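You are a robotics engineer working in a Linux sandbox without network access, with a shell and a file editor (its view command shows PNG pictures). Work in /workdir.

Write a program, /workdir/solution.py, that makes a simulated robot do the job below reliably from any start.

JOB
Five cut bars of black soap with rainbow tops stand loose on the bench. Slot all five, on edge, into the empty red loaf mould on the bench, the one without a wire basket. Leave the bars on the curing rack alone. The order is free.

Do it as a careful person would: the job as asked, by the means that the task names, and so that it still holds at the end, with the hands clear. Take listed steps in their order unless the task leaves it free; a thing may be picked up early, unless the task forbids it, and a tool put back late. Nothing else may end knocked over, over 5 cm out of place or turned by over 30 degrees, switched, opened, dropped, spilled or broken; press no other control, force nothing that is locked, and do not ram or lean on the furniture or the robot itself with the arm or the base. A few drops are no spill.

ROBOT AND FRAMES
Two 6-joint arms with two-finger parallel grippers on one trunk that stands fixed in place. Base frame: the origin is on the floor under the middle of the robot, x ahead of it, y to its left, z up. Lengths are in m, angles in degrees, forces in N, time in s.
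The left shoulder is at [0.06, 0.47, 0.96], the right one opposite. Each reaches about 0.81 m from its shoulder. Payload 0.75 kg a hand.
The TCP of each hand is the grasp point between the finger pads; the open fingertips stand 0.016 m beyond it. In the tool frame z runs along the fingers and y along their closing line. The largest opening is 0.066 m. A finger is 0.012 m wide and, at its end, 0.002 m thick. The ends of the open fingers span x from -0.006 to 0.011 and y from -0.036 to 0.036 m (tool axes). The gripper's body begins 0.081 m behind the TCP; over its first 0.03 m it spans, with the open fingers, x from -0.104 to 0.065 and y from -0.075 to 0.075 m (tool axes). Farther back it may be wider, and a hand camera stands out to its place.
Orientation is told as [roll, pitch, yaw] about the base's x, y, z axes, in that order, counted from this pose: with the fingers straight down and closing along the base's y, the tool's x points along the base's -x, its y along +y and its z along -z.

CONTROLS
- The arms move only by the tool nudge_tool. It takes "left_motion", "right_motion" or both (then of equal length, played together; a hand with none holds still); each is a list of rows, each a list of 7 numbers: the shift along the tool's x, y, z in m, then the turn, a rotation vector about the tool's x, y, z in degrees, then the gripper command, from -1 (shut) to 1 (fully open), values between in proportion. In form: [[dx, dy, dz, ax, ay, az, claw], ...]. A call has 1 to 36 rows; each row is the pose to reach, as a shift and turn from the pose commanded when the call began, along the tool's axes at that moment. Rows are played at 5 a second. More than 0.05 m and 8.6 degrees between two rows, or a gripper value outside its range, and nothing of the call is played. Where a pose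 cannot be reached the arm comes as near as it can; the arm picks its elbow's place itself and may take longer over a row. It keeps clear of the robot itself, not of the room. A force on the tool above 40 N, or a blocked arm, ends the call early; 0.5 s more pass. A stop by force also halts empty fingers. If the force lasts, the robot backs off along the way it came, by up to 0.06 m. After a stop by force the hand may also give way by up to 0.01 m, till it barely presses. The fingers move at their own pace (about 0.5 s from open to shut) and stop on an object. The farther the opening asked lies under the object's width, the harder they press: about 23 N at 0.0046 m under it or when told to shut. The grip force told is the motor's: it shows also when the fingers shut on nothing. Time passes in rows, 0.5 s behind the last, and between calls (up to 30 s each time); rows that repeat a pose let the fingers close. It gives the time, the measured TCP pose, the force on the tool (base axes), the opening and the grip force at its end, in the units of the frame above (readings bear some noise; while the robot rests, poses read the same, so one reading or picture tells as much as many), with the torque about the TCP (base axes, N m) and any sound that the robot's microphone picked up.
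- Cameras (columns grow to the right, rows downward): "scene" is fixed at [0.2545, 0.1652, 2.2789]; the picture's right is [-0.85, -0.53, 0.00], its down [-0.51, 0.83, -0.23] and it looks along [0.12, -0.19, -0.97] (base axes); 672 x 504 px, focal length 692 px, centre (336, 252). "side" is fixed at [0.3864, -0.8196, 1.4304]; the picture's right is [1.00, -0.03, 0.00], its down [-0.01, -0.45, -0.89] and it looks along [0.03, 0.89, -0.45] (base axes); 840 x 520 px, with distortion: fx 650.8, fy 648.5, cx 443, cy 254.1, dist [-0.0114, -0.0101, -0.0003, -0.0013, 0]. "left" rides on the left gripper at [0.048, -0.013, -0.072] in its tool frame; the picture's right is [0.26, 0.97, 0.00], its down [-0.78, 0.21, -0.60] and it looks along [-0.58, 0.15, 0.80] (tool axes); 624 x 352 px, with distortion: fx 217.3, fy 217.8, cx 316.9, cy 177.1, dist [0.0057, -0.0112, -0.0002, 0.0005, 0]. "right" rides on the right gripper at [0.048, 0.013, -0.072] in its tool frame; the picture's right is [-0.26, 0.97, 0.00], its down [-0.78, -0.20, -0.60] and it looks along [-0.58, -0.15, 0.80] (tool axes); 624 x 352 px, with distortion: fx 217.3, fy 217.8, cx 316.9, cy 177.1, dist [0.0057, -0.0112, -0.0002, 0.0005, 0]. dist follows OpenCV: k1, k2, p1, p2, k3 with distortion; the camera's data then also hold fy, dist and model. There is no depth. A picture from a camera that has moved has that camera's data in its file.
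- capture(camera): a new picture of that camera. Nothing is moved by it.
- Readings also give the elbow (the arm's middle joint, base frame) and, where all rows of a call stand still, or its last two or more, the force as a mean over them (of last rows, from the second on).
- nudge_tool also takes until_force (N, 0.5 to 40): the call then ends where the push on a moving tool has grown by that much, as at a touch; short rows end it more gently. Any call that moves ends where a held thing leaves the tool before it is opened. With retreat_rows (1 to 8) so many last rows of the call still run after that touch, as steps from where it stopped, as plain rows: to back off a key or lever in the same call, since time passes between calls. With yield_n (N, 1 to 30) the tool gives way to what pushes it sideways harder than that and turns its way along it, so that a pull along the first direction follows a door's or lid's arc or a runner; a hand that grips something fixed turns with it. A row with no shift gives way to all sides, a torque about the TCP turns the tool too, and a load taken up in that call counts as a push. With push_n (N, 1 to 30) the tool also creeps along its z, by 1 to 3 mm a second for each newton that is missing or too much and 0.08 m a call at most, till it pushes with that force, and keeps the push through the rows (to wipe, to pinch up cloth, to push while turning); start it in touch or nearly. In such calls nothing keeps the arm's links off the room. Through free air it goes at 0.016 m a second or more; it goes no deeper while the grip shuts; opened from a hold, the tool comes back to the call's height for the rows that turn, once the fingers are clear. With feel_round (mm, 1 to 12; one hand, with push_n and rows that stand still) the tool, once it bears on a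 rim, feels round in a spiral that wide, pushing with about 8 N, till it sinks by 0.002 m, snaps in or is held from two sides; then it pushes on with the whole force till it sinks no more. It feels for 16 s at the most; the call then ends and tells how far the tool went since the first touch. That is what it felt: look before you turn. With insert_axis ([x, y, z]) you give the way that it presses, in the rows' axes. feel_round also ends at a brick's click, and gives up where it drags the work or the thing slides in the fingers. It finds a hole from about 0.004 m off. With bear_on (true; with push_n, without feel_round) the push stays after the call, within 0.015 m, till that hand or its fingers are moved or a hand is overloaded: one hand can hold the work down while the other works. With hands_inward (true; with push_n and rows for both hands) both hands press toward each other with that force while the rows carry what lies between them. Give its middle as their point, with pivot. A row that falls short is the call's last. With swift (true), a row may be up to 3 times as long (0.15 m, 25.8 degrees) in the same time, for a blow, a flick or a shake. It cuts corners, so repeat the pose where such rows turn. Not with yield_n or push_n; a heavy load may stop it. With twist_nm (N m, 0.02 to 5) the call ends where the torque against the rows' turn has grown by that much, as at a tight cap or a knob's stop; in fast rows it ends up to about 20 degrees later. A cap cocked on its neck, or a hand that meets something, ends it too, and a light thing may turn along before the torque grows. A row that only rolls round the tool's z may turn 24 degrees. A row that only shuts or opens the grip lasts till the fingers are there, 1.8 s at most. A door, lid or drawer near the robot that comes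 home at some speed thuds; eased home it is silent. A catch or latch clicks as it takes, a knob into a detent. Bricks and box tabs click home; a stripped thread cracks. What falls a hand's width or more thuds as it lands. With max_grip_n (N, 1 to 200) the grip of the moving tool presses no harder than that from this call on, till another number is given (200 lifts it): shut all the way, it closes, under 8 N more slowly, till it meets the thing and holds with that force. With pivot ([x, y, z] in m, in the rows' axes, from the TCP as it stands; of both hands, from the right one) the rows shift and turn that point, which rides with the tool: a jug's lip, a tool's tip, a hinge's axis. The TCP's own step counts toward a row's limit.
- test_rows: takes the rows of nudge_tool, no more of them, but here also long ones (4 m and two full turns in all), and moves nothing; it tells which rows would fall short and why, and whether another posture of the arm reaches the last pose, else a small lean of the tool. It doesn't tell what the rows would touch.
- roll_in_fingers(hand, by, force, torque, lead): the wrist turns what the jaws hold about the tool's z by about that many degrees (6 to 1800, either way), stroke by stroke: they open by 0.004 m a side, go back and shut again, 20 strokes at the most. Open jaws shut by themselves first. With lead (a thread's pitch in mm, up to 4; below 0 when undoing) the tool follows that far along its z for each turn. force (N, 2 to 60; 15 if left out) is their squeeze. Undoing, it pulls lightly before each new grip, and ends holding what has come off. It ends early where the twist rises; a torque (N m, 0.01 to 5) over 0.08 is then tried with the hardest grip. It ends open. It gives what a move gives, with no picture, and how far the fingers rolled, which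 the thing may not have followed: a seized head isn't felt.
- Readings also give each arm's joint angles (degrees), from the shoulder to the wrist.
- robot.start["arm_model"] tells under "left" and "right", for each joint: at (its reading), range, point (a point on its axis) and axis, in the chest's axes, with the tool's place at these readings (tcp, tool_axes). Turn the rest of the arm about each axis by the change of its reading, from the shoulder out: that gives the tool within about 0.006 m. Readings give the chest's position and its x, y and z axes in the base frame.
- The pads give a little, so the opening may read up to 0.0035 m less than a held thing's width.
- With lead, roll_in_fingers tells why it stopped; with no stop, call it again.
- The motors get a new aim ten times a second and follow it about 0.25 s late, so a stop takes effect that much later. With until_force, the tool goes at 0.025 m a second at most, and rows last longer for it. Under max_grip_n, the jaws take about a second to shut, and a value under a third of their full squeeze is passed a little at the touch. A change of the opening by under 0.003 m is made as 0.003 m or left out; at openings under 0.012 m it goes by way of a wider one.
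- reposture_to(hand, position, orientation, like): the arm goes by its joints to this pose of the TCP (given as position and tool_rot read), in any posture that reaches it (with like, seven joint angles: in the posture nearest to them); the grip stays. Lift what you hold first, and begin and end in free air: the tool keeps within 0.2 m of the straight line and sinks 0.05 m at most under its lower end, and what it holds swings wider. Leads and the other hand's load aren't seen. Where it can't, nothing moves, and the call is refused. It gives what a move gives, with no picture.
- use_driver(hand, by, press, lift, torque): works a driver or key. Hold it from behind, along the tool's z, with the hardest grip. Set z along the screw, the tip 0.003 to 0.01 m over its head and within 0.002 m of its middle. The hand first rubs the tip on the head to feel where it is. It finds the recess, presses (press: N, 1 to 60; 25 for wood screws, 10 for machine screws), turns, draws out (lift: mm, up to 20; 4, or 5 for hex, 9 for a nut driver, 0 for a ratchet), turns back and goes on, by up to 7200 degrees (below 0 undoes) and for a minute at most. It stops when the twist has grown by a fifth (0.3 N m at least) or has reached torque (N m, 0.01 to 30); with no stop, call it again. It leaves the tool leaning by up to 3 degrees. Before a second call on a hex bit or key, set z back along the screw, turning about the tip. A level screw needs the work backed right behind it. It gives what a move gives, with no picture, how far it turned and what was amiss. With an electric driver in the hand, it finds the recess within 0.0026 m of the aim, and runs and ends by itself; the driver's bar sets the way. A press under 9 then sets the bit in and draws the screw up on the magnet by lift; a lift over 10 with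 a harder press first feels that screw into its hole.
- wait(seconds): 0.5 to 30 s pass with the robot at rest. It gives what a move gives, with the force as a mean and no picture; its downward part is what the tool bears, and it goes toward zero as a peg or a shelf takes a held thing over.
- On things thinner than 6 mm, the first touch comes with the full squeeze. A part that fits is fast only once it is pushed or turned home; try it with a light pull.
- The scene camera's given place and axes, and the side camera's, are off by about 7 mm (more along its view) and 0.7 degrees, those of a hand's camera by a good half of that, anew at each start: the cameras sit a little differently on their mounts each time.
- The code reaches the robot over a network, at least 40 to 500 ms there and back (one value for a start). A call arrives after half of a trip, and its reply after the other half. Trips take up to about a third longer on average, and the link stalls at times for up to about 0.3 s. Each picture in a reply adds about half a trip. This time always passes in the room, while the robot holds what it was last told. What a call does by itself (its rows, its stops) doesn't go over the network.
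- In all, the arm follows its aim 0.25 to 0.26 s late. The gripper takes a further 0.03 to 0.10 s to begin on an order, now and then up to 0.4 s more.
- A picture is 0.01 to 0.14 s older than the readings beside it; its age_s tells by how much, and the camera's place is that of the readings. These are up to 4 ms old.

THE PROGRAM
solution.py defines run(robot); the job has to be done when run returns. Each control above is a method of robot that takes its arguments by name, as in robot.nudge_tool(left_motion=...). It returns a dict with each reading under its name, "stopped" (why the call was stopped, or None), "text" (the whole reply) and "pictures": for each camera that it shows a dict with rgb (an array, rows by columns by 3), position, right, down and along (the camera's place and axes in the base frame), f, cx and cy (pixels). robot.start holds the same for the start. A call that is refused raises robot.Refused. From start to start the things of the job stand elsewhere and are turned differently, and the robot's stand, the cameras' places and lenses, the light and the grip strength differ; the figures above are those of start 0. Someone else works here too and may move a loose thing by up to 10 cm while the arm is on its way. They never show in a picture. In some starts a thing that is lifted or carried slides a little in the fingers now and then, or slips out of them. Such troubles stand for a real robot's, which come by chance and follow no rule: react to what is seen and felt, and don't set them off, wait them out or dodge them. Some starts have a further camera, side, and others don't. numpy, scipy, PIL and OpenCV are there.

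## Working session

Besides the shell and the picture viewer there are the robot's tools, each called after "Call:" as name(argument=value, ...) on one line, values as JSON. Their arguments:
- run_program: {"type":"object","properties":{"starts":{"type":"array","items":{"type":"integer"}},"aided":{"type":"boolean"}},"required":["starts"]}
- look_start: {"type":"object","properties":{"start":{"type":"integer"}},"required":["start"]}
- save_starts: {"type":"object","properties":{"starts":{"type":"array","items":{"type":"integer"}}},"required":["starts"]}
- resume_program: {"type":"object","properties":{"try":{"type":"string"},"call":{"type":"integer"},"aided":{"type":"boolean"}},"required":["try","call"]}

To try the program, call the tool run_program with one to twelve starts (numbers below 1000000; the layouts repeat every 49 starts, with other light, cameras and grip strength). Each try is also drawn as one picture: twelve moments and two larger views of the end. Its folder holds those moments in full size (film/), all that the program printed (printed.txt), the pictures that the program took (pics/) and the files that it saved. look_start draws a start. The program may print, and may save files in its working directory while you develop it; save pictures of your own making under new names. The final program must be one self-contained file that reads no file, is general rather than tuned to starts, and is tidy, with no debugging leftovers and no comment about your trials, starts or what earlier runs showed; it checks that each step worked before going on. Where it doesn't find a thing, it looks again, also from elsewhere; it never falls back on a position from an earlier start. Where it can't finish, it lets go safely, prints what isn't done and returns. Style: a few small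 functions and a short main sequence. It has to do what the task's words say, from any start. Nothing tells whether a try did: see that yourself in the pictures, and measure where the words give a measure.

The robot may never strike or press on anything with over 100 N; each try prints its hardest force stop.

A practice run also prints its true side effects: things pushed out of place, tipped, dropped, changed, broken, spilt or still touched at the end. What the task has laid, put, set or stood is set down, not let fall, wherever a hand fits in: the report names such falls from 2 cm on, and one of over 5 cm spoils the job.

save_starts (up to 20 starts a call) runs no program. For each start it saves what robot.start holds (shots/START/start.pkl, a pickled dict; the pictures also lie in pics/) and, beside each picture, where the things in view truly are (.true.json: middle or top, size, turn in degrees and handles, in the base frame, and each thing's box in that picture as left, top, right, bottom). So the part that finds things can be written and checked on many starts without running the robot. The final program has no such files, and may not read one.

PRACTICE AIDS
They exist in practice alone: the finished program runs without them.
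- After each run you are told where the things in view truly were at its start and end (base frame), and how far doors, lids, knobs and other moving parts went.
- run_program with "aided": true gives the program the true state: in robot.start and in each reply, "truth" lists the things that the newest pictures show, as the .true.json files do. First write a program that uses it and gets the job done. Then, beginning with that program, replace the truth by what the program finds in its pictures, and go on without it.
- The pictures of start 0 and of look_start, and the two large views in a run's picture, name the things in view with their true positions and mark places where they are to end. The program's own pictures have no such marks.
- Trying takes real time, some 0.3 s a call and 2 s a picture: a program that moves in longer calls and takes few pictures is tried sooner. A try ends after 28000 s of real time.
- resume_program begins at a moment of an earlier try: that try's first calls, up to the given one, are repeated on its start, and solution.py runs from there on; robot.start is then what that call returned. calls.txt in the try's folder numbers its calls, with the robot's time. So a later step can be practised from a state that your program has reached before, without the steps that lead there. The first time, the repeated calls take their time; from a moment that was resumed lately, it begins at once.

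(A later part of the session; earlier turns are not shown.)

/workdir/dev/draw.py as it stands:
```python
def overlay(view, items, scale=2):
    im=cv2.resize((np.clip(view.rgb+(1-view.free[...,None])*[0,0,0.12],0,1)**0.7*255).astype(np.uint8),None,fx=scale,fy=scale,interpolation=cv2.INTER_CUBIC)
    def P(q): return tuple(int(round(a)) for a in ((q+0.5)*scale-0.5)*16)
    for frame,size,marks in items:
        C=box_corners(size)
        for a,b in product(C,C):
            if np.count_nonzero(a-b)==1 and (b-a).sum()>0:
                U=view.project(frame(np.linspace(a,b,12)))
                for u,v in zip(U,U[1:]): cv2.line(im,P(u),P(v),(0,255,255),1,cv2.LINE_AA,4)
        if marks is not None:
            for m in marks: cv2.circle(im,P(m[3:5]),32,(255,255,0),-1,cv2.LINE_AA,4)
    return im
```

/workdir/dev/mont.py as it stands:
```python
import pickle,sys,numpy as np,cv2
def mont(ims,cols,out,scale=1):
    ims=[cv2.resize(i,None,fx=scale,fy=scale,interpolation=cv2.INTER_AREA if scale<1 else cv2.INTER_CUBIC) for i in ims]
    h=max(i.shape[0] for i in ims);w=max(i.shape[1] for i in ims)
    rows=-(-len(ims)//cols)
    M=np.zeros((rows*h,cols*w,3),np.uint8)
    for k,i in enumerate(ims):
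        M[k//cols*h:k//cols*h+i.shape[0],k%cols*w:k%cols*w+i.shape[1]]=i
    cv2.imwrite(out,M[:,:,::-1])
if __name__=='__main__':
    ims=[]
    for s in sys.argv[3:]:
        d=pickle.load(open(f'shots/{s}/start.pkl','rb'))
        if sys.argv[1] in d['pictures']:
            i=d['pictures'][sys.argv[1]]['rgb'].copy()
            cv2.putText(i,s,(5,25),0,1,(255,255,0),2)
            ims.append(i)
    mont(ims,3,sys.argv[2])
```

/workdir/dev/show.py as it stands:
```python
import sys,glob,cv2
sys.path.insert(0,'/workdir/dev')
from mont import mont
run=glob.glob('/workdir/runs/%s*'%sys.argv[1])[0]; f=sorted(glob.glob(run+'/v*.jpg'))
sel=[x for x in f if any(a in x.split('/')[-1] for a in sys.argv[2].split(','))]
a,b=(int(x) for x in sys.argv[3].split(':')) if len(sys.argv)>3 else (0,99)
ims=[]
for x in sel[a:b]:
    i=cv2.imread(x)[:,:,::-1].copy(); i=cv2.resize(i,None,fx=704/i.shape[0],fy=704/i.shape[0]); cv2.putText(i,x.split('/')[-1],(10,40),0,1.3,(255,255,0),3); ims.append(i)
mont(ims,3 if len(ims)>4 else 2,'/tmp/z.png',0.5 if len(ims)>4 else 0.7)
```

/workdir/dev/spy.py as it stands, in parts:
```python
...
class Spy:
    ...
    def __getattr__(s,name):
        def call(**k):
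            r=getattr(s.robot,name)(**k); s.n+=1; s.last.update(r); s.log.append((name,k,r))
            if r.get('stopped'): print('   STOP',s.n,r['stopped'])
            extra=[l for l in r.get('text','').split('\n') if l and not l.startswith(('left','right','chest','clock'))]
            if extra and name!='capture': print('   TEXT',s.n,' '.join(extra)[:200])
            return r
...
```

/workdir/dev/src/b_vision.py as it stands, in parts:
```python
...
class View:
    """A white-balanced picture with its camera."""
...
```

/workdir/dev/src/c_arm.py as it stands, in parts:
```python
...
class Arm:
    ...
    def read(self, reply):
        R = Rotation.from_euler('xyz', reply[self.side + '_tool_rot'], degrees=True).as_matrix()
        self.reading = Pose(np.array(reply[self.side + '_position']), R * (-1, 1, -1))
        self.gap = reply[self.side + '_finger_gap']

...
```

Call:
run_program(starts=[22], aided=true)

```text
start 22: the program ran to its end; ended at 628 s after 267 calls; force stops 1, the hardest at 40 N; side effects: none; picture: runs/009_start22/film.png
truly, at the start (base frame, m): bar of rainbow soap middle [0.341, 0.165, 0.936], turned -17.0 degrees; spare mould top [0.329, -0.012, 0.906], turned -180.0 degrees; bar of rainbow soap middle [0.288, -0.218, 0.936], turned -65.0 degrees; bar of rainbow soap middle [0.477, 0.128, 0.936], turned 166.0 degrees; bar of rainbow soap middle [0.315, -0.112, 0.936], turned -19.0 degrees; bar of rainbow soap middle [0.427, -0.262, 0.936], turned 26.0 degrees; empty loaf mould middle [0.329, -0.012, 0.947], turned -180.0 degrees; pink spatula spoon middle [0.562, 0.258, 0.904], turned -47.0 degrees; cup of green batter middle [0.67, -0.325, 0.95], turned -80.0 degrees
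truly, at the end (base frame, m): bar of rainbow soap middle [0.286, -0.012, 0.942], turned 89.0 degrees; bar of rainbow soap middle [0.375, -0.011, 0.942], turned -90.0 degrees; bar of rainbow soap middle [0.335, -0.011, 0.942], turned 91.0 degrees; bar of rainbow soap middle [0.429, -0.011, 0.942], turned -90.0 degrees; bar of rainbow soap middle [0.427, -0.262, 0.936], turned 26.0 degrees; batch card middle [0.305, 0.995, 0.9], turned 0.0 degrees; soap trimming middle [0.373, -0.824, 0.906], turned -18.0 degrees; key of the stick blender middle [0.545, 0.71, 1.208], slid to -0.0 (shut 0.0, open 0.003); rubber stamp middle [0.44, 0.995, 0.939], turned -90.0 degrees; stick blender middle [0.57, 0.71, 1.07], turned -90.0 degrees; soap trimming middle [0.368, -0.913, 0.905], turned 76.0 degrees; soap trimming middle [0.402, -0.781, 0.904], turned -65.0 degrees; soap trimming middle [0.401, -0.867, 0.904], turned 29.0 degrees
truly, parts that move: key of the stick blender slides from 0 (shut) to 3 (open) mm: -0 at the start, -0 to -0 on the way, -0 at the end; dial turns from 0 (shut) to 355 (open) degrees: 0 at the start, 0 to 0 on the way, 0 at the end; kitchen scale tare button slides from 0 (shut) to 2 (open) mm: -0 at the start, -0 to -0 on the way, -0 at the end; hot plate stir dial turns from 0 (shut) to 180 (open) degrees: 0 at the start, 0 to 0 on the way, 0 at the end; microwave door turns from 0 (shut) to 100 (open) degrees: 0 at the start, 0 to 0 on the way, 0 at the end; microwave timer dial turns from 0 (shut) to 300 (open) degrees: 0 at the start, 0 to 0 on the way, 0 at the end
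ops so far: 1, the hardest at 40 N
   TEXT 230 stops so far: 1, the hardest at 40 N
   TEXT 231 stops so far: 1, the hardest at 40 N
SURVEY call 232 score 0.73 loose 1 in 4 offset [ 3. -3.  0.]
 PLAN right bar [ 0.428 -0.266] grip [-9.0 0.0 60.0 | 0.0 25.0 0.0] gap 0.055 slot (-0.097, 0) direct
   TEXT 233 stops so far: 1, the hardest at 40 N
   TEXT 234 stops so far: 1, the hardest at 40 N
   TEXT 235 stops so far: 1, the hardest at 40 N
   hover [-0.2 -0.8 2.5 | -0.0 0.0 2.4] 42 skew [ 6.2 -1.3  1.9]
   TEXT 237 stops so far: 1, the hardest at 40 N
   TEXT 238 stops so far: 1, the hardest at 40 N
   near [2.7 3.7 -0.1 | 0.0 0.0 -1.1] 36 tool [32.4 -122.7 -0.7 | -8.2 -3.9 22.0]
   TEXT 240 stops so far: 1, the hardest at 40 N
   down [ -25.6 -130.3   11.4]
   TEXT 241 stops so far: 1, the hardest at 40 N
   TEXT 242 stops so far: 1, the hardest at 40 N
   TEXT 243 stops so far: 1, the hardest at 40 N
SURVEY call 244 score 0.73 loose 1 in 4 offset [ 3. -4.  0.]
 PLAN right bar [ 0.428 -0.266] grip [-9.0 0.0 60.0 | 0.0 25.0 0.0] gap 0.055 slot (-0.097, 0) direct
   TEXT 245 stops so far: 1, the hardest at 40 N
   TEXT 246 stops so far: 1, the hardest at 40 N
   TEXT 247 stops so far: 1, the hardest at 40 N
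   hover [0.2 0.6 2.8 | 0.0 -0.0 2.6] 39 skew [ 6.  -1.2  1.8]
   TEXT 249 stops so far: 1, the hardest at 40 N
   TEXT 250 stops so far: 1, the hardest at 40 N
   near [2.4 3.4 -1.2 | -0.1 -0.0 -1.0] 37 tool [34.6 -123.5 -5.6 | -8.1 -4.4 22.0]
   TEXT 252 stops so far: 1, the hardest at 40 N
   down [ -25.1 -129.1   11.7]
   TEXT 253 stops so far: 1, the hardest at 40 N
   TEXT 254 stops so far: 1, the hardest at 40 N
   TEXT 255 stops so far: 1, the hardest at 40 N
SURVEY call 256 score 0.73 loose 1 in 4 offset [ 3. -3.  0.]
 PLAN right bar [ 0.428 -0.266] grip [-9.0 0.0 60.0 | 0.0 25.0 0.0] gap 0.055 slot (-0.097, 0) direct
   TEXT 257 stops so far: 1, the hardest at 40 N
   TEXT 258 stops so far: 1, the hardest at 40 N
   TEXT 259 stops so far: 1, the hardest at 40 N
   hover [0.5 -0.3 1.1 | -0.0 0.0 2.4] 40 skew [ 6.2 -1.5  1.9]
   TEXT 261 stops so far: 1, the hardest at 40 N
   TEXT 262 stops so far: 1, the hardest at 40 N
   near [2.4 3.2 0.4 | -0.1 -0.0 -0.6] 37 tool [33.7 -124.2 -4.5 | -8.1 -4.5 21.9]
   TEXT 264 stops so far: 1, the hardest at 40 N
   down [ -26.  -129.6   12.2]
   TEXT 265 stops so far: 1, the hardest at 40 N
   TEXT 266 stops so far: 1, the hardest at 40 N
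   TEXT 267 stops so far: 1, the hardest at 40 N
bars in the mould: 4
```

```bash
cd /workdir; sed -i "s/('left','right','chest','clock')/('left','right','chest','clock','stops so far')/" dev/spy.py; grep -v 'stops so far' runs/009*/printed.txt | head -120 | cut -c1-190
```

```text
SURVEY call 5 score 0.83 loose 5 in 0 offset [0. 0. 0.]
 PLAN right bar [ 0.314 -0.114] grip [-12.5 0.0 60.0 | 7.8 31.9 2.2] gap 0.044 slot (0.097, 6) direct
   hover [6.2 -2.6 13.0 | 0.0 0.0 1.3] 55 skew [ 3.3 -3.8  1.5]
   near [-0.9 4.1 2.2 | -0.0 -0.0 -0.6] 7 tool [-1.9 0.6 1.0 | 0.1 -0.5 -0.7]
   down [-0.7  0.   1.8]
   take [0.8 9.2 0.0 | 8.0 0.0 0.4] gap 0.0253 y 0.8
      track [ 0.2 -0.5  1.2] 0.13 gap 0.0253
   high [-9.7 -10.8 -0.5 | -1.2 0.4 0.7] 45
      track [-0.4  0.6  0. ] 0.12 gap 0.0253
   low [0.1 2.4 0.7 | -0.1 0.4 -1.3] 45
     pre  est [-6.6 7.7 103.6 | -0.1 10.2 -0.7] true along 78 across -3 z 93 tilt 13 yaw 0 M [0.329, -0.012, 0.947] -180.0
     dip  est [-7.7 9.7 94.1 | 0.1 10.7 -0.8] true along 80 across -4 z 84 tilt 14 yaw 0 M [0.329, -0.012, 0.947] -180.0
     in   est [1.7 9.4 63.7 | 0.2 0.0 -0.3] true along 85 across 0 z 55 tilt 11 yaw -1 M [0.329, -0.012, 0.948] -180.0
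      track [ 0.3 -1.2  0.7] 0.14 gap 0.0253
   miss [1.2 3.0 4.1 | 0.2 0.7 -0.3]
     down est [-0.2 6.2 10.5 | 0.7 1.0 -0.3] true along 85 across -1 z 1 tilt 10 yaw 0 M [0.33, -0.012, 0.947] -180.0
     left true along 91 across -1 z 0 tilt 0 yaw 1 M [0.33, -0.012, 0.947] -180.0
SURVEY call 30 score 0.83 loose 4 in 1 offset [ 4. -3.  0.]
 PLAN right bar [ 0.291 -0.223] grip [-9.0 0.0 60.0 | 0.0 25.0 0.0] gap 0.055 slot (0.05, 6) direct
   hover [-3.7 -1.0 10.7 | -0.0 -0.0 -0.0] 65 skew [ 1.4 -3.8  0.4]
   near [0.5 -0.2 0.1 | 0.0 -0.0 -0.4] 8 tool [1.7 -0.1 -1.0 | -0.2 -0.3 0.1]
   down [-3.5 -0.3  1.8]
   take [4.5 0.5 -0.6 | -0.0 -0.2 -0.3] gap 0.0253 y 0.5
      track [ 0.3 -0.2 -0.1] 0.05 gap 0.0253
   high [-14.4 -9.2 12.5 | -1.4 1.1 1.5] 63
      track [-0.5 -0.8  0.2] 0.06 gap 0.0253
   low [3.3 0.2 0.1 | 0.3 0.2 -1.4] 62
     pre  est [-5.2 9.3 100.9 | -0.2 9.9 -0.8] true along 37 across 1 z 102 tilt 13 yaw 0 M [0.33, -0.012, 0.947] -180.0
     dip  est [-5.3 8.3 88.8 | -0.0 10.0 -0.8] true along 36 across 1 z 90 tilt 13 yaw 1 M [0.33, -0.012, 0.947] -180.0
     in   est [0.4 6.6 59.9 | 0.2 -0.2 0.0] true along 40 across 1 z 63 tilt 9 yaw 0 M [0.33, -0.012, 0.947] -180.0
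      track [0.3 0.6 1.2] 0.04 gap 0.0253
   miss [-1.4 0.3 -1.5 | 0.2 1.0 0.0]
     down est [-1.7 -0.9 -1.4 | 0.1 0.3 0.1] true along 37 across 0 z 2 tilt 9 yaw 1 M [0.33, -0.012, 0.947] -180.0
     left true along 43 across 0 z 0 tilt 0 yaw 1 M [0.33, -0.012, 0.947] -180.0
SURVEY call 55 score 0.80 loose 3 in 2 offset [ 2. -1.  0.]
 PLAN left bar [0.341 0.16 ] grip [-9.0 0.0 60.0 | 0.0 25.0 0.0] gap 0.055 slot (0.003, 6) direct
   hover [-1.7 9.1 1.7 | 0.0 -0.0 -1.6] 8 skew [ 0.  -0.3  0. ]
   near [0.3 -2.1 -0.3 | 0.0 0.0 -0.4] 8 tool [-3.1 4.3 4.9 | 0.0 -0.2 -1.1]
   down [ 1.4  2.  -3.7]
   take [-1.0 -4.6 4.9 | 0.1 -0.0 0.1] gap 0.0255 y -4.7
      track [0.4 0.4 2.5] 0.11 gap 0.0255
   high [15.9 18.6 -5.6 | 2.8 0.3 -2.5] 61
      track [ 0.   0.1 -1.2] 0.1 gap 0.0255
   low [-3.3 1.0 -1.3 | 0.5 -0.3 -0.8] 69
     pre  est [-4.0 -12.4 97.8 | 0.1 9.8 1.3] true along 6 across 3 z 97 tilt 10 yaw 1 M [0.33, -0.012, 0.947] -180.0
     dip  est [-4.0 -9.8 93.4 | -0.3 10.0 1.1] true along 4 across 3 z 92 tilt 11 yaw 1 M [0.33, -0.012, 0.947] -180.0
     in   est [2.7 -13.5 80.9 | -1.4 0.7 0.5] true along 7 across 3 z 79 tilt 13 yaw -3 M [0.33, -0.013, 0.948] -180.0
      track [-1.7 -3.1 12. ] 0.11 gap 0.0255
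   miss [-6.1 -7.1 22.2 | -1.4 12.7 0.4]
      track [ 0.1 -0.2  1.5] 0.15 gap 0.0255
   again [0.8 0.4 2.7 | 0.3 -0.1 0.6] 68
      track [-0.3  0.6 -0.6] 0.14 gap 0.0255
   low [0.2 0.1 0.2 | -0.2 -0.1 -0.1] 75
     pre  est [-1.9 -14.0 104.2 | -0.4 9.7 1.3] true along 6 across 5 z 104 tilt 10 yaw -1 M [0.33, -0.012, 0.947] -180.0
     dip  est [-5.5 -9.0 88.0 | -0.1 10.2 1.1] true along 3 across 1 z 87 tilt 10 yaw -1 M [0.33, -0.012, 0.947] -180.0
     in   est [5.3 -10.4 80.0 | -0.7 0.6 0.9] true along 6 across 3 z 78 tilt 15 yaw -4 M [0.329, -0.011, 0.948] -179.0
      track [-3.7 -1.2 13.2] 0.13 gap 0.0255
   miss [-3.2 -4.2 19.1 | -0.7 13.8 0.7]
      track [ 0.9 -0.7  2.4] 0.15 gap 0.0255
   again [-2.5 0.3 1.7 | 0.1 -0.2 0.9] 92
   ASIDE [350.0 225.0 900.0 | 0.0 0.0 0.0]
SURVEY call 94 score 0.81 loose 3 in 2 offset [3. 5. 0.]
 PLAN left bar [0.354 0.22 ] grip [-9.0 0.0 60.0 | 0.0 25.0 0.0] gap 0.055 slot (0.003, 6) direct
   hover [0.8 3.1 -3.1 | -0.0 -0.0 -1.3] 60 skew [ 1.8 -0.7  0.6]
   near [0.3 -2.2 4.7 | 0.0 -0.0 0.1] 8 tool [-1.8 -2.7 -1.1 | 0.9 -0.2 0.3]
   down [ 1.1 -2.4 -0.7]
   take [-0.9 -4.7 2.0 | 0.1 0.0 0.1] gap 0.0255 y -4.8
      track [0.4 0.8 1.5] 0.1 gap 0.0255
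   high [22.7 12.8 -5.4 | 2.7 0.4 -2.6] 63
      track [ 0.1  0.  -0.5] 0.11 gap 0.0255
   low [-3.4 -0.5 -2.1 | 0.3 -0.2 -0.8] 58
     pre  est [-5.4 -10.4 103.0 | 0.2 9.7 1.3] true along 11 across 3 z 103 tilt 10 yaw 0 M [0.329, -0.011, 0.947] -179.0
     dip  est [-4.6 -10.2 88.2 | 0.1 10.0 0.7] true along 13 across 4 z 88 tilt 10 yaw -1 M [0.329, -0.011, 0.947] -179.0
     in   est [1.5 -16.5 77.5 | -1.4 1.0 0.9] true along 17 across 4 z 77 tilt 15 yaw -2 M [0.329, -0.013, 0.948] 180.0
      track [-2.  -4.9 14.5] 0.12 gap 0.0257
   miss [-9.5 -10.2 20.8 | -1.5 15.5 0.7]
      track [-0.2  0.4  0.6] 0.17 gap 0.0257
   again [1.4 0.4 1.5 | 0.4 -0.1 0.1] 67
      track [ 0.7 -0.4  0.5] 0.15 gap 0.0257
   low [-1.4 -0.0 1.1 | 0.2 -0.2 -0.3] 83
     pre  est [-5.8 -8.1 102.8 | 0.5 10.3 1.5] true along 7 across 3 z 100 tilt 8 yaw -1 M [0.329, -0.012, 0.947] 180.0
     dip  est [-4.8 -10.0 89.2 | -0.4 9.7 0.7] true along 10 across 3 z 87 tilt 8 yaw -2 M [0.329, -0.012, 0.947] 180.0
     in   est [4.5 -10.9 74.7 | -0.7 0.6 0.5] true along 12 across 3 z 71 tilt 20 yaw -3 M [0.329, -0.011, 0.945] -180.0
      track [-4.3 -6.  20.3] 0.12 gap 0.0257
   miss [-9.7 -4.6 19.5 | -0.8 20.9 0.3]
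      track [-0.3  1.9  1.1] 0.15 gap 0.0253
   again [-3.0 0.8 3.4 | 0.1 -1.4 0.8] 82
   ASIDE [350.0 125.0 900.0 | 0.0 0.0 0.0]
SURVEY call 132 score 0.80 loose 3 in 2 offset [3. 8. 0.]
 PLAN left bar [0.478 0.131] grip [-9.0 0.0 60.0 | 0.0 25.0 0.0] gap 0.055 slot (0.003, 6) direct
   hover [-0.3 -3.3 -2.4 | 0.0 -0.0 -3.5] 45 skew [-3.   0.  -1.2]
   near [-0.8 -1.4 0.3 | 0.0 -0.0 0.8] 8 tool [2.0 2.7 -2.4 | -0.3 0.4 -2.9]
   down [-1.4  1.8  1.7]
   take [1.4 -4.0 0.0 | 0.1 -0.5 -0.2] gap 0.0253 y -4.1
      track [-0.  -0.3 -0.1] 0.1 gap 0.0253
   high [0.4 10.4 -5.6 | 2.9 0.5 -2.2] 64
      track [ 0.2 -0.6  0.6] 0.06 gap 0.0253
   low [-0.5 -0.2 -1.3 | 0.3 -0.1 -1.0] 62
     pre  est [-6.9 -9.4 96.4 | 0.0 9.5 0.8] true along -6 across 0 z 95 tilt 11 yaw 1 M [0.329, -0.011, 0.947] -180.0
     dip  est [-6.2 -6.9 89.4 | -0.0 9.9 0.9] true along -7 across 1 z 88 tilt 11 yaw 1 M [0.329, -0.011, 0.947] -180.0
     in   est [1.3 -12.6 64.6 | -0.4 -0.3 0.5] true along 0 across 0 z 63 tilt 8 yaw 0 M [0.329, -0.011, 0.947] -180.0
      track [-0.2  0.8  2. ] 0.06 gap 0.0253
   miss [-1.0 -6.3 2.8 | -0.5 1.8 0.5]
     down est [0.3 -7.6 2.5 | -0.6 0.3 0.8] true along 1 across 0 z 2 tilt 8 yaw 1 M [0.329, -0.011, 0.947] -180.0
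     left true along 6 across 0 z 0 tilt 0 yaw 1 M [0.329, -0.011, 0.947] -180.0
SURVEY call 161 score 0.76 loose 2 in 3 offset [ 4. 10.  0.]
 PLAN left bar [0.358 0.127] grip [-9.0 0.0 60.0 | 0.0 25.0 0.0] gap 0.055 slot (-0.044, 6) direct
   hover [-5.8 3.5 0.6 | -0.0 -0.0 -2.0] 8 skew [-2.7  3.  -1.3]
   near [2.8 -4.8 -2.8 | 0.0 0.0 -0.2] 8 tool [-2.4 1.6 -6.5 | 0.0 -2.1 0.0]
   down [ 1.5 -2.4 -0.8]
   take [1.3 -4.4 2.8 | 0.1 -0.1 -0.5] gap 0.0255 y -4.6
      track [0.3 0.8 0.9] 0.1 gap 0.0255
   high [0.9 -3.1 -6.5 | 0.3 -0.7 -1.8] 67
      track [ 0.3 -0.3  0.2] 0.06 gap 0.0255
   low [2.1 -2.0 -3.1 | 0.3 -0.2 -1.1] 66
     pre  est [-7.8 -5.4 105.6 | 0.0 10.0 0.5] true along -59 across -3 z 103 tilt 13 yaw 0 M [0.329, -0.011, 0.947] -180.0
     dip  est [-5.7 -7.9 90.6 | -0.2 10.1 0.9] true along -54 across -1 z 88 tilt 14 yaw 0 M [0.329, -0.011, 0.947] -180.0
     in   est [3.7 -11.8 58.5 | -0.0 -1.5 1.0] true along -48 across 0 z 56 tilt 7 yaw 1 M [0.329, -0.011, 0.947] -180.0
      track [ 0.  -0.4  0.9] 0.05 gap 0.0253
   miss [3.0 -5.5 -1.9 | -0.0 -0.6 1.0]
```

View /workdir/runs/009_start22/film.png

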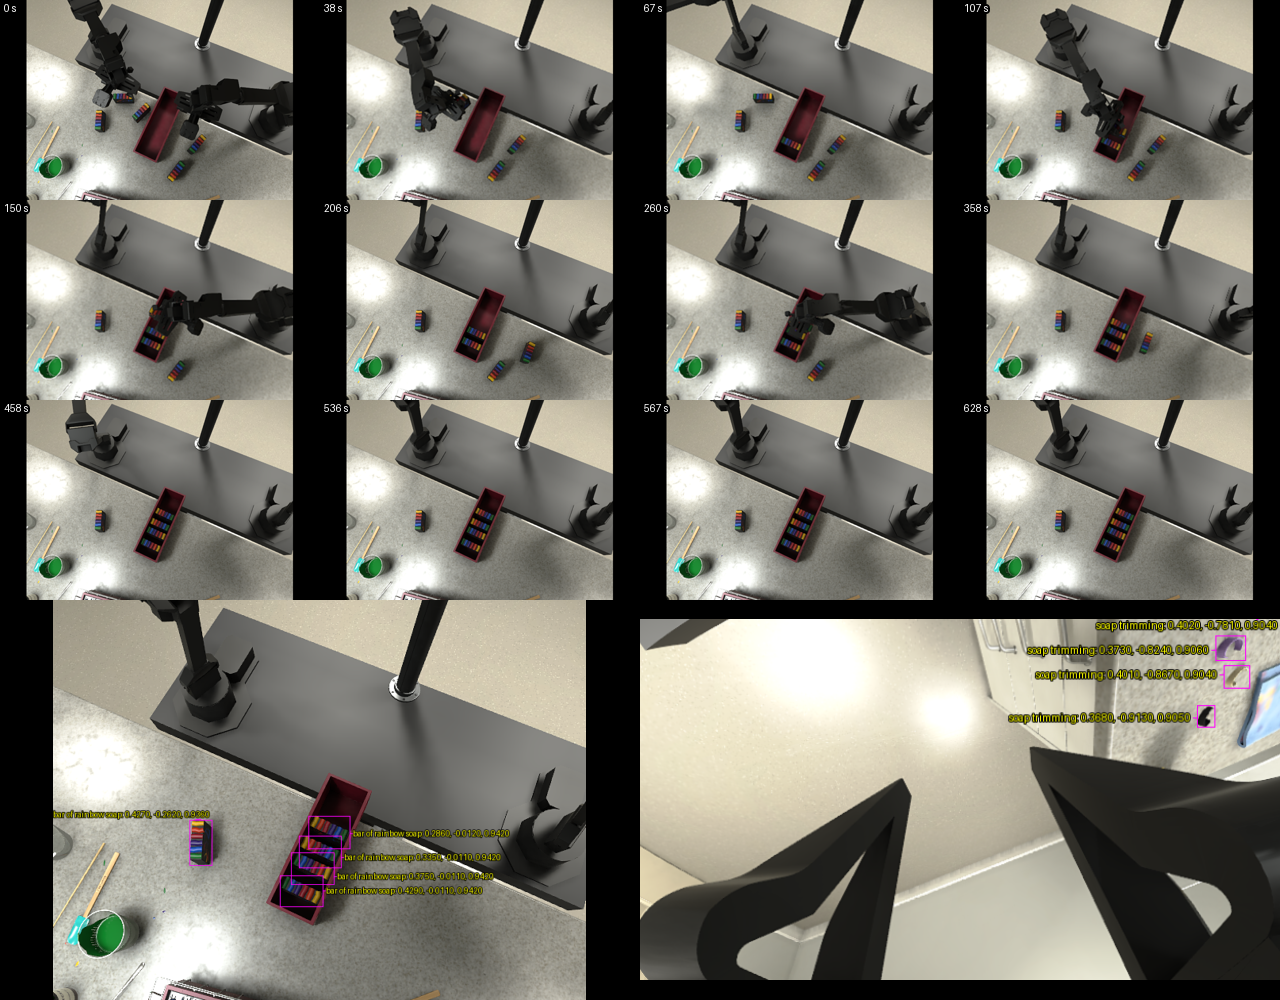

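```bash
cd /workdir/dev; python3 show.py 009 hover,near 0:12; grep -v 'stops so far' ../runs/009*/printed.txt | sed -n '120,140p' | cut -c1-250
```

```text
   miss [3.0 -5.5 -1.9 | -0.0 -0.6 1.0]
     down est [1.1 -7.1 3.0 | -0.3 0.4 0.6] true along -47 across -1 z 1 tilt 7 yaw 0 M [0.329, -0.011, 0.947] -180.0
     left true along -43 across -1 z 0 tilt 0 yaw -1 M [0.329, -0.011, 0.947] -180.0
SURVEY call 186 score 0.73 loose 1 in 4 offset [-0. 12.  0.]
 PLAN right bar [ 0.425 -0.25 ] grip [-9.0 0.0 60.0 | 0.0 25.0 0.0] gap 0.055 slot (-0.097, 0) direct
   hover [0.7 -14.7 -14.2 | -0.0 0.0 17.3] 24 skew [ 3.6 -2.3  0.9]
SURVEY call 193 score 0.72 loose 1 in 4 offset [5. 3. 0.]
 PLAN right bar [ 0.43  -0.259] grip [-9.0 0.0 60.0 | 0.0 25.0 0.0] gap 0.055 slot (-0.097, 0) direct
   hover: none
SURVEY call 201 score 0.72 loose 1 in 4 offset [5. 3. 0.]
 PLAN right bar [ 0.43  -0.259] grip [-9.0 0.0 60.0 | 0.0 25.0 0.0] gap 0.055 slot (-0.097, 0) direct
   STOP 205 stopped in row 12 (right hand): the force on the tool passed its limit at 40 N (the readings are from after the stop); the commanded pose is now the measured one
   hover: none
SURVEY call 208 score 0.72 loose 1 in 4 offset [5. 3. 0.]
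 PLAN right bar [ 0.43  -0.259] grip [-9.0 0.0 60.0 | 0.0 25.0 0.0] gap 0.055 slot (-0.097, 0) direct
   hover [-5.6 -6.7 1.1 | -0.0 0.0 2.9] 43 skew [ 6.2 -2.4  1.9]
   near [4.7 4.5 0.4 | -0.1 -0.0 -0.5] 29 tool [35.3 -124.5 -3.9 | -7.1 -6.3 19.2]
   down [ -29.8 -128.6   18.2]
SURVEY call 220 score 0.73 loose 1 in 4 offset [ 4. -3.  0.]
 PLAN right bar [ 0.429 -0.265] grip [-9.0 0.0 60.0 | 0.0 25.0 0.0] gap 0.055 slot (-0.097, 0) direct
   hover [-1.5 -0.0 3.5 | 0.0 0.0 2.5] 40 skew [ 5.9 -1.1  1.8]
```

View /tmp/z.png

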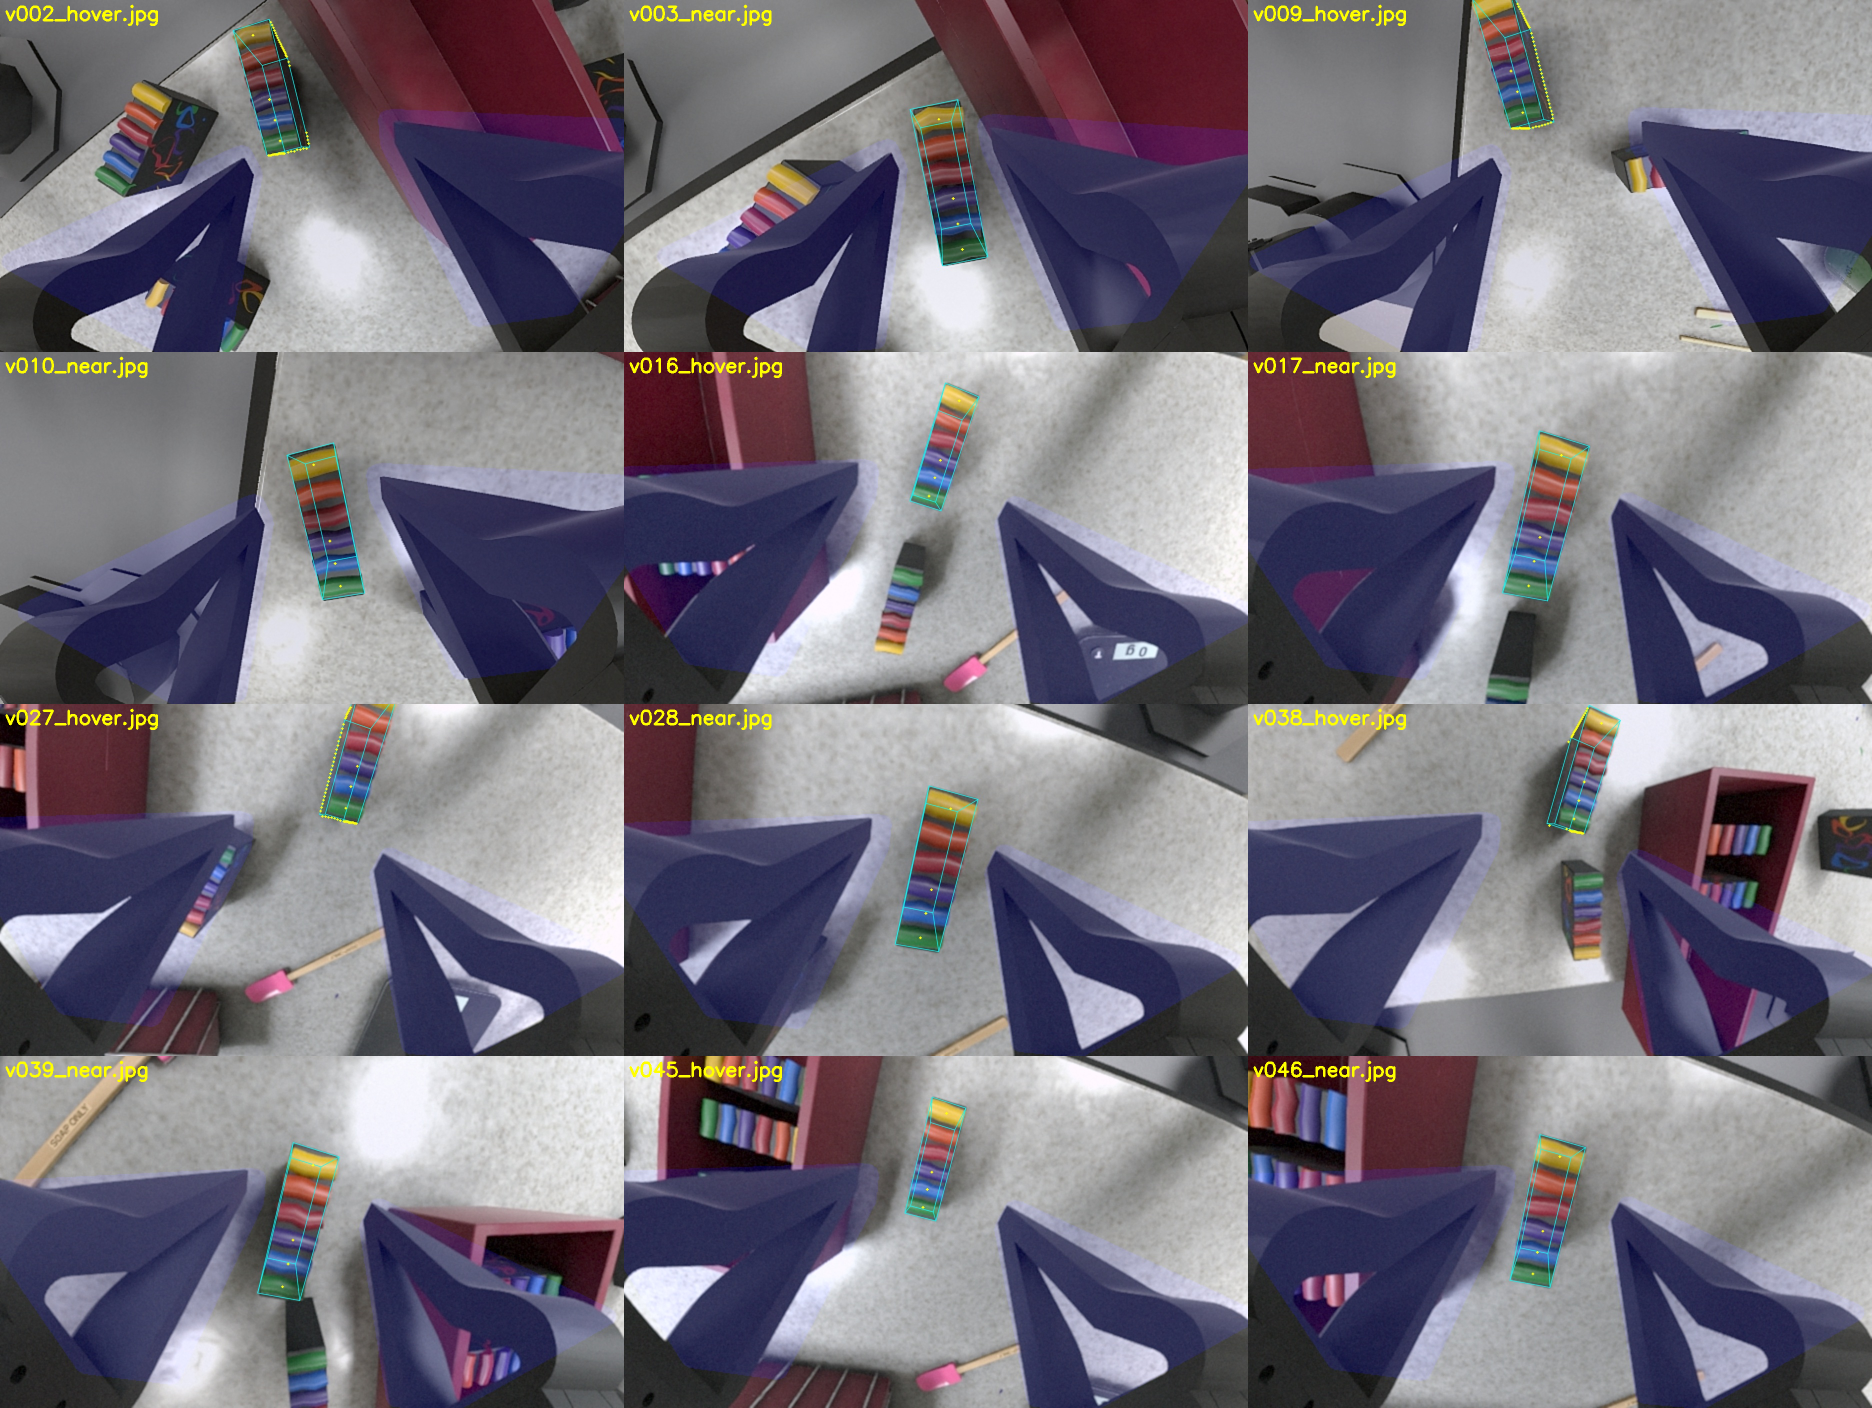

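```bash
cd /workdir/dev; cat > t_take.py <<'EOF'
import sys,pickle,time,glob
exec(''.join(open('/workdir/dev/'+f).read() for f in ('src/a_base.py','src/b_vision.py','src/c_arm.py','draw.py','spy.py')))
from mont import mont
log=pickle.load(open(glob.glob('/workdir/runs/%s*/log.pkl'%sys.argv[1])[0],'rb'))
st=dict(log[0][2]); ims=[]; prev={'left':1,'right':1}
for i,(n,k,r) in enumerate(log):
    st.update(r)
    if n=='capture' and k['camera']!='scene':
        s=k['camera']; g=st[s+'_finger_gap']
        if g<0.03 and prev[s]>0.03:
            v=View(r['pictures'][s]); im=(np.clip(v.rgb,0,1)**0.6*255).astype(np.uint8)[40:340,230:410]; ims.append(im)
        prev[s]=g
mont(ims[:6],3,'/tmp/z.png',3)
EOF
python3 t_take.py 009
```

```text
(no output)
```

View /tmp/z.png

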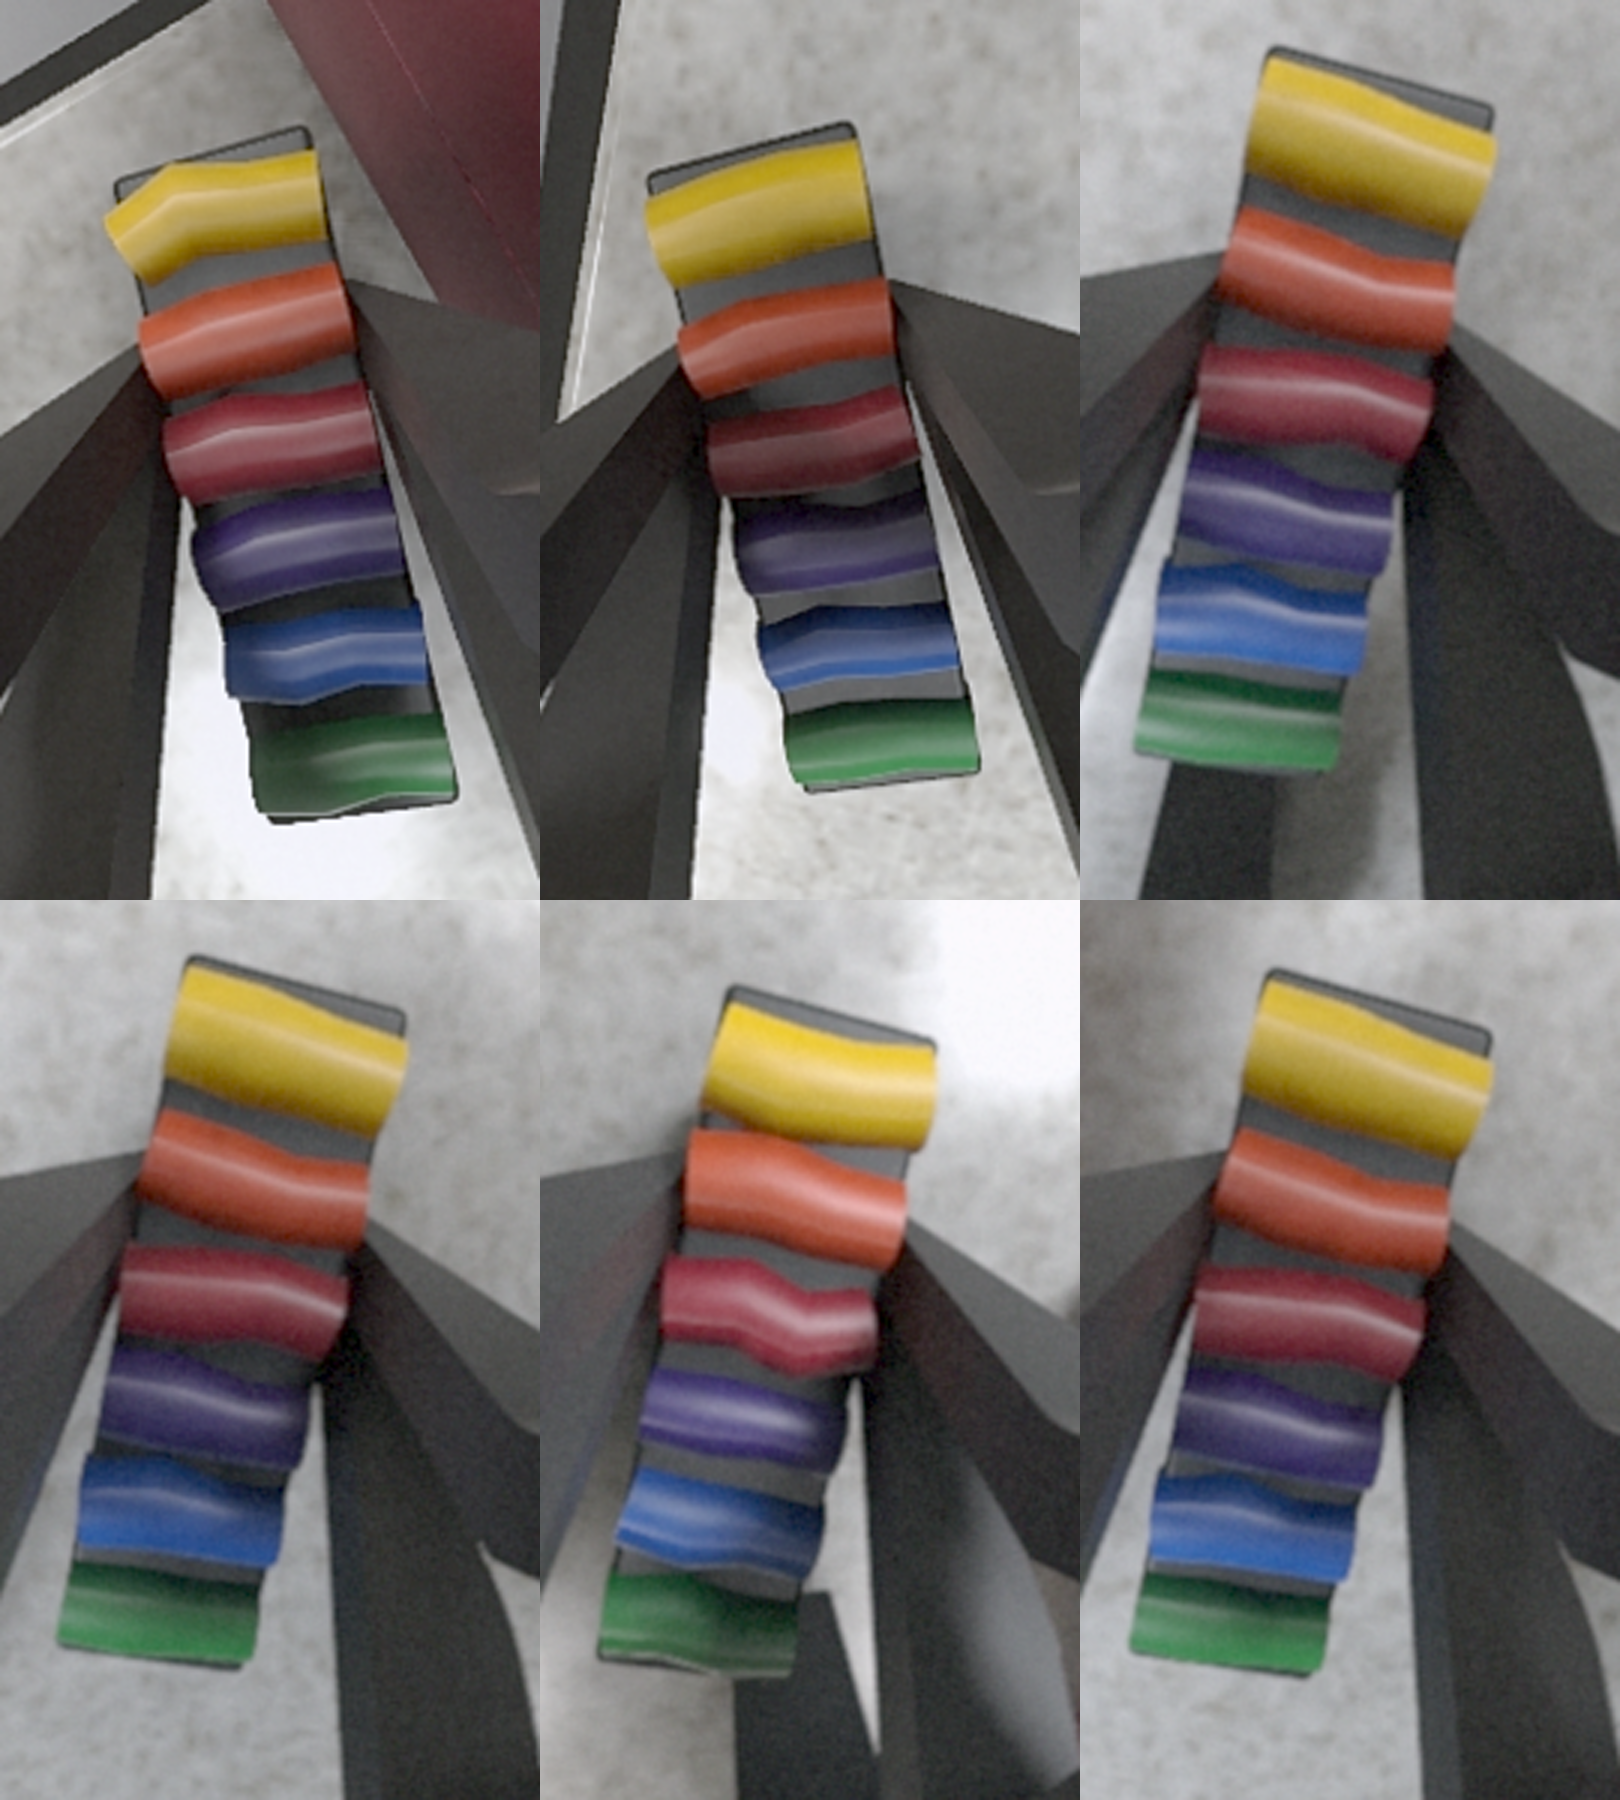

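```bash
cd /workdir/dev; python3 show.py 009 high,low,_in 0:12
```

```text
(no output)
```

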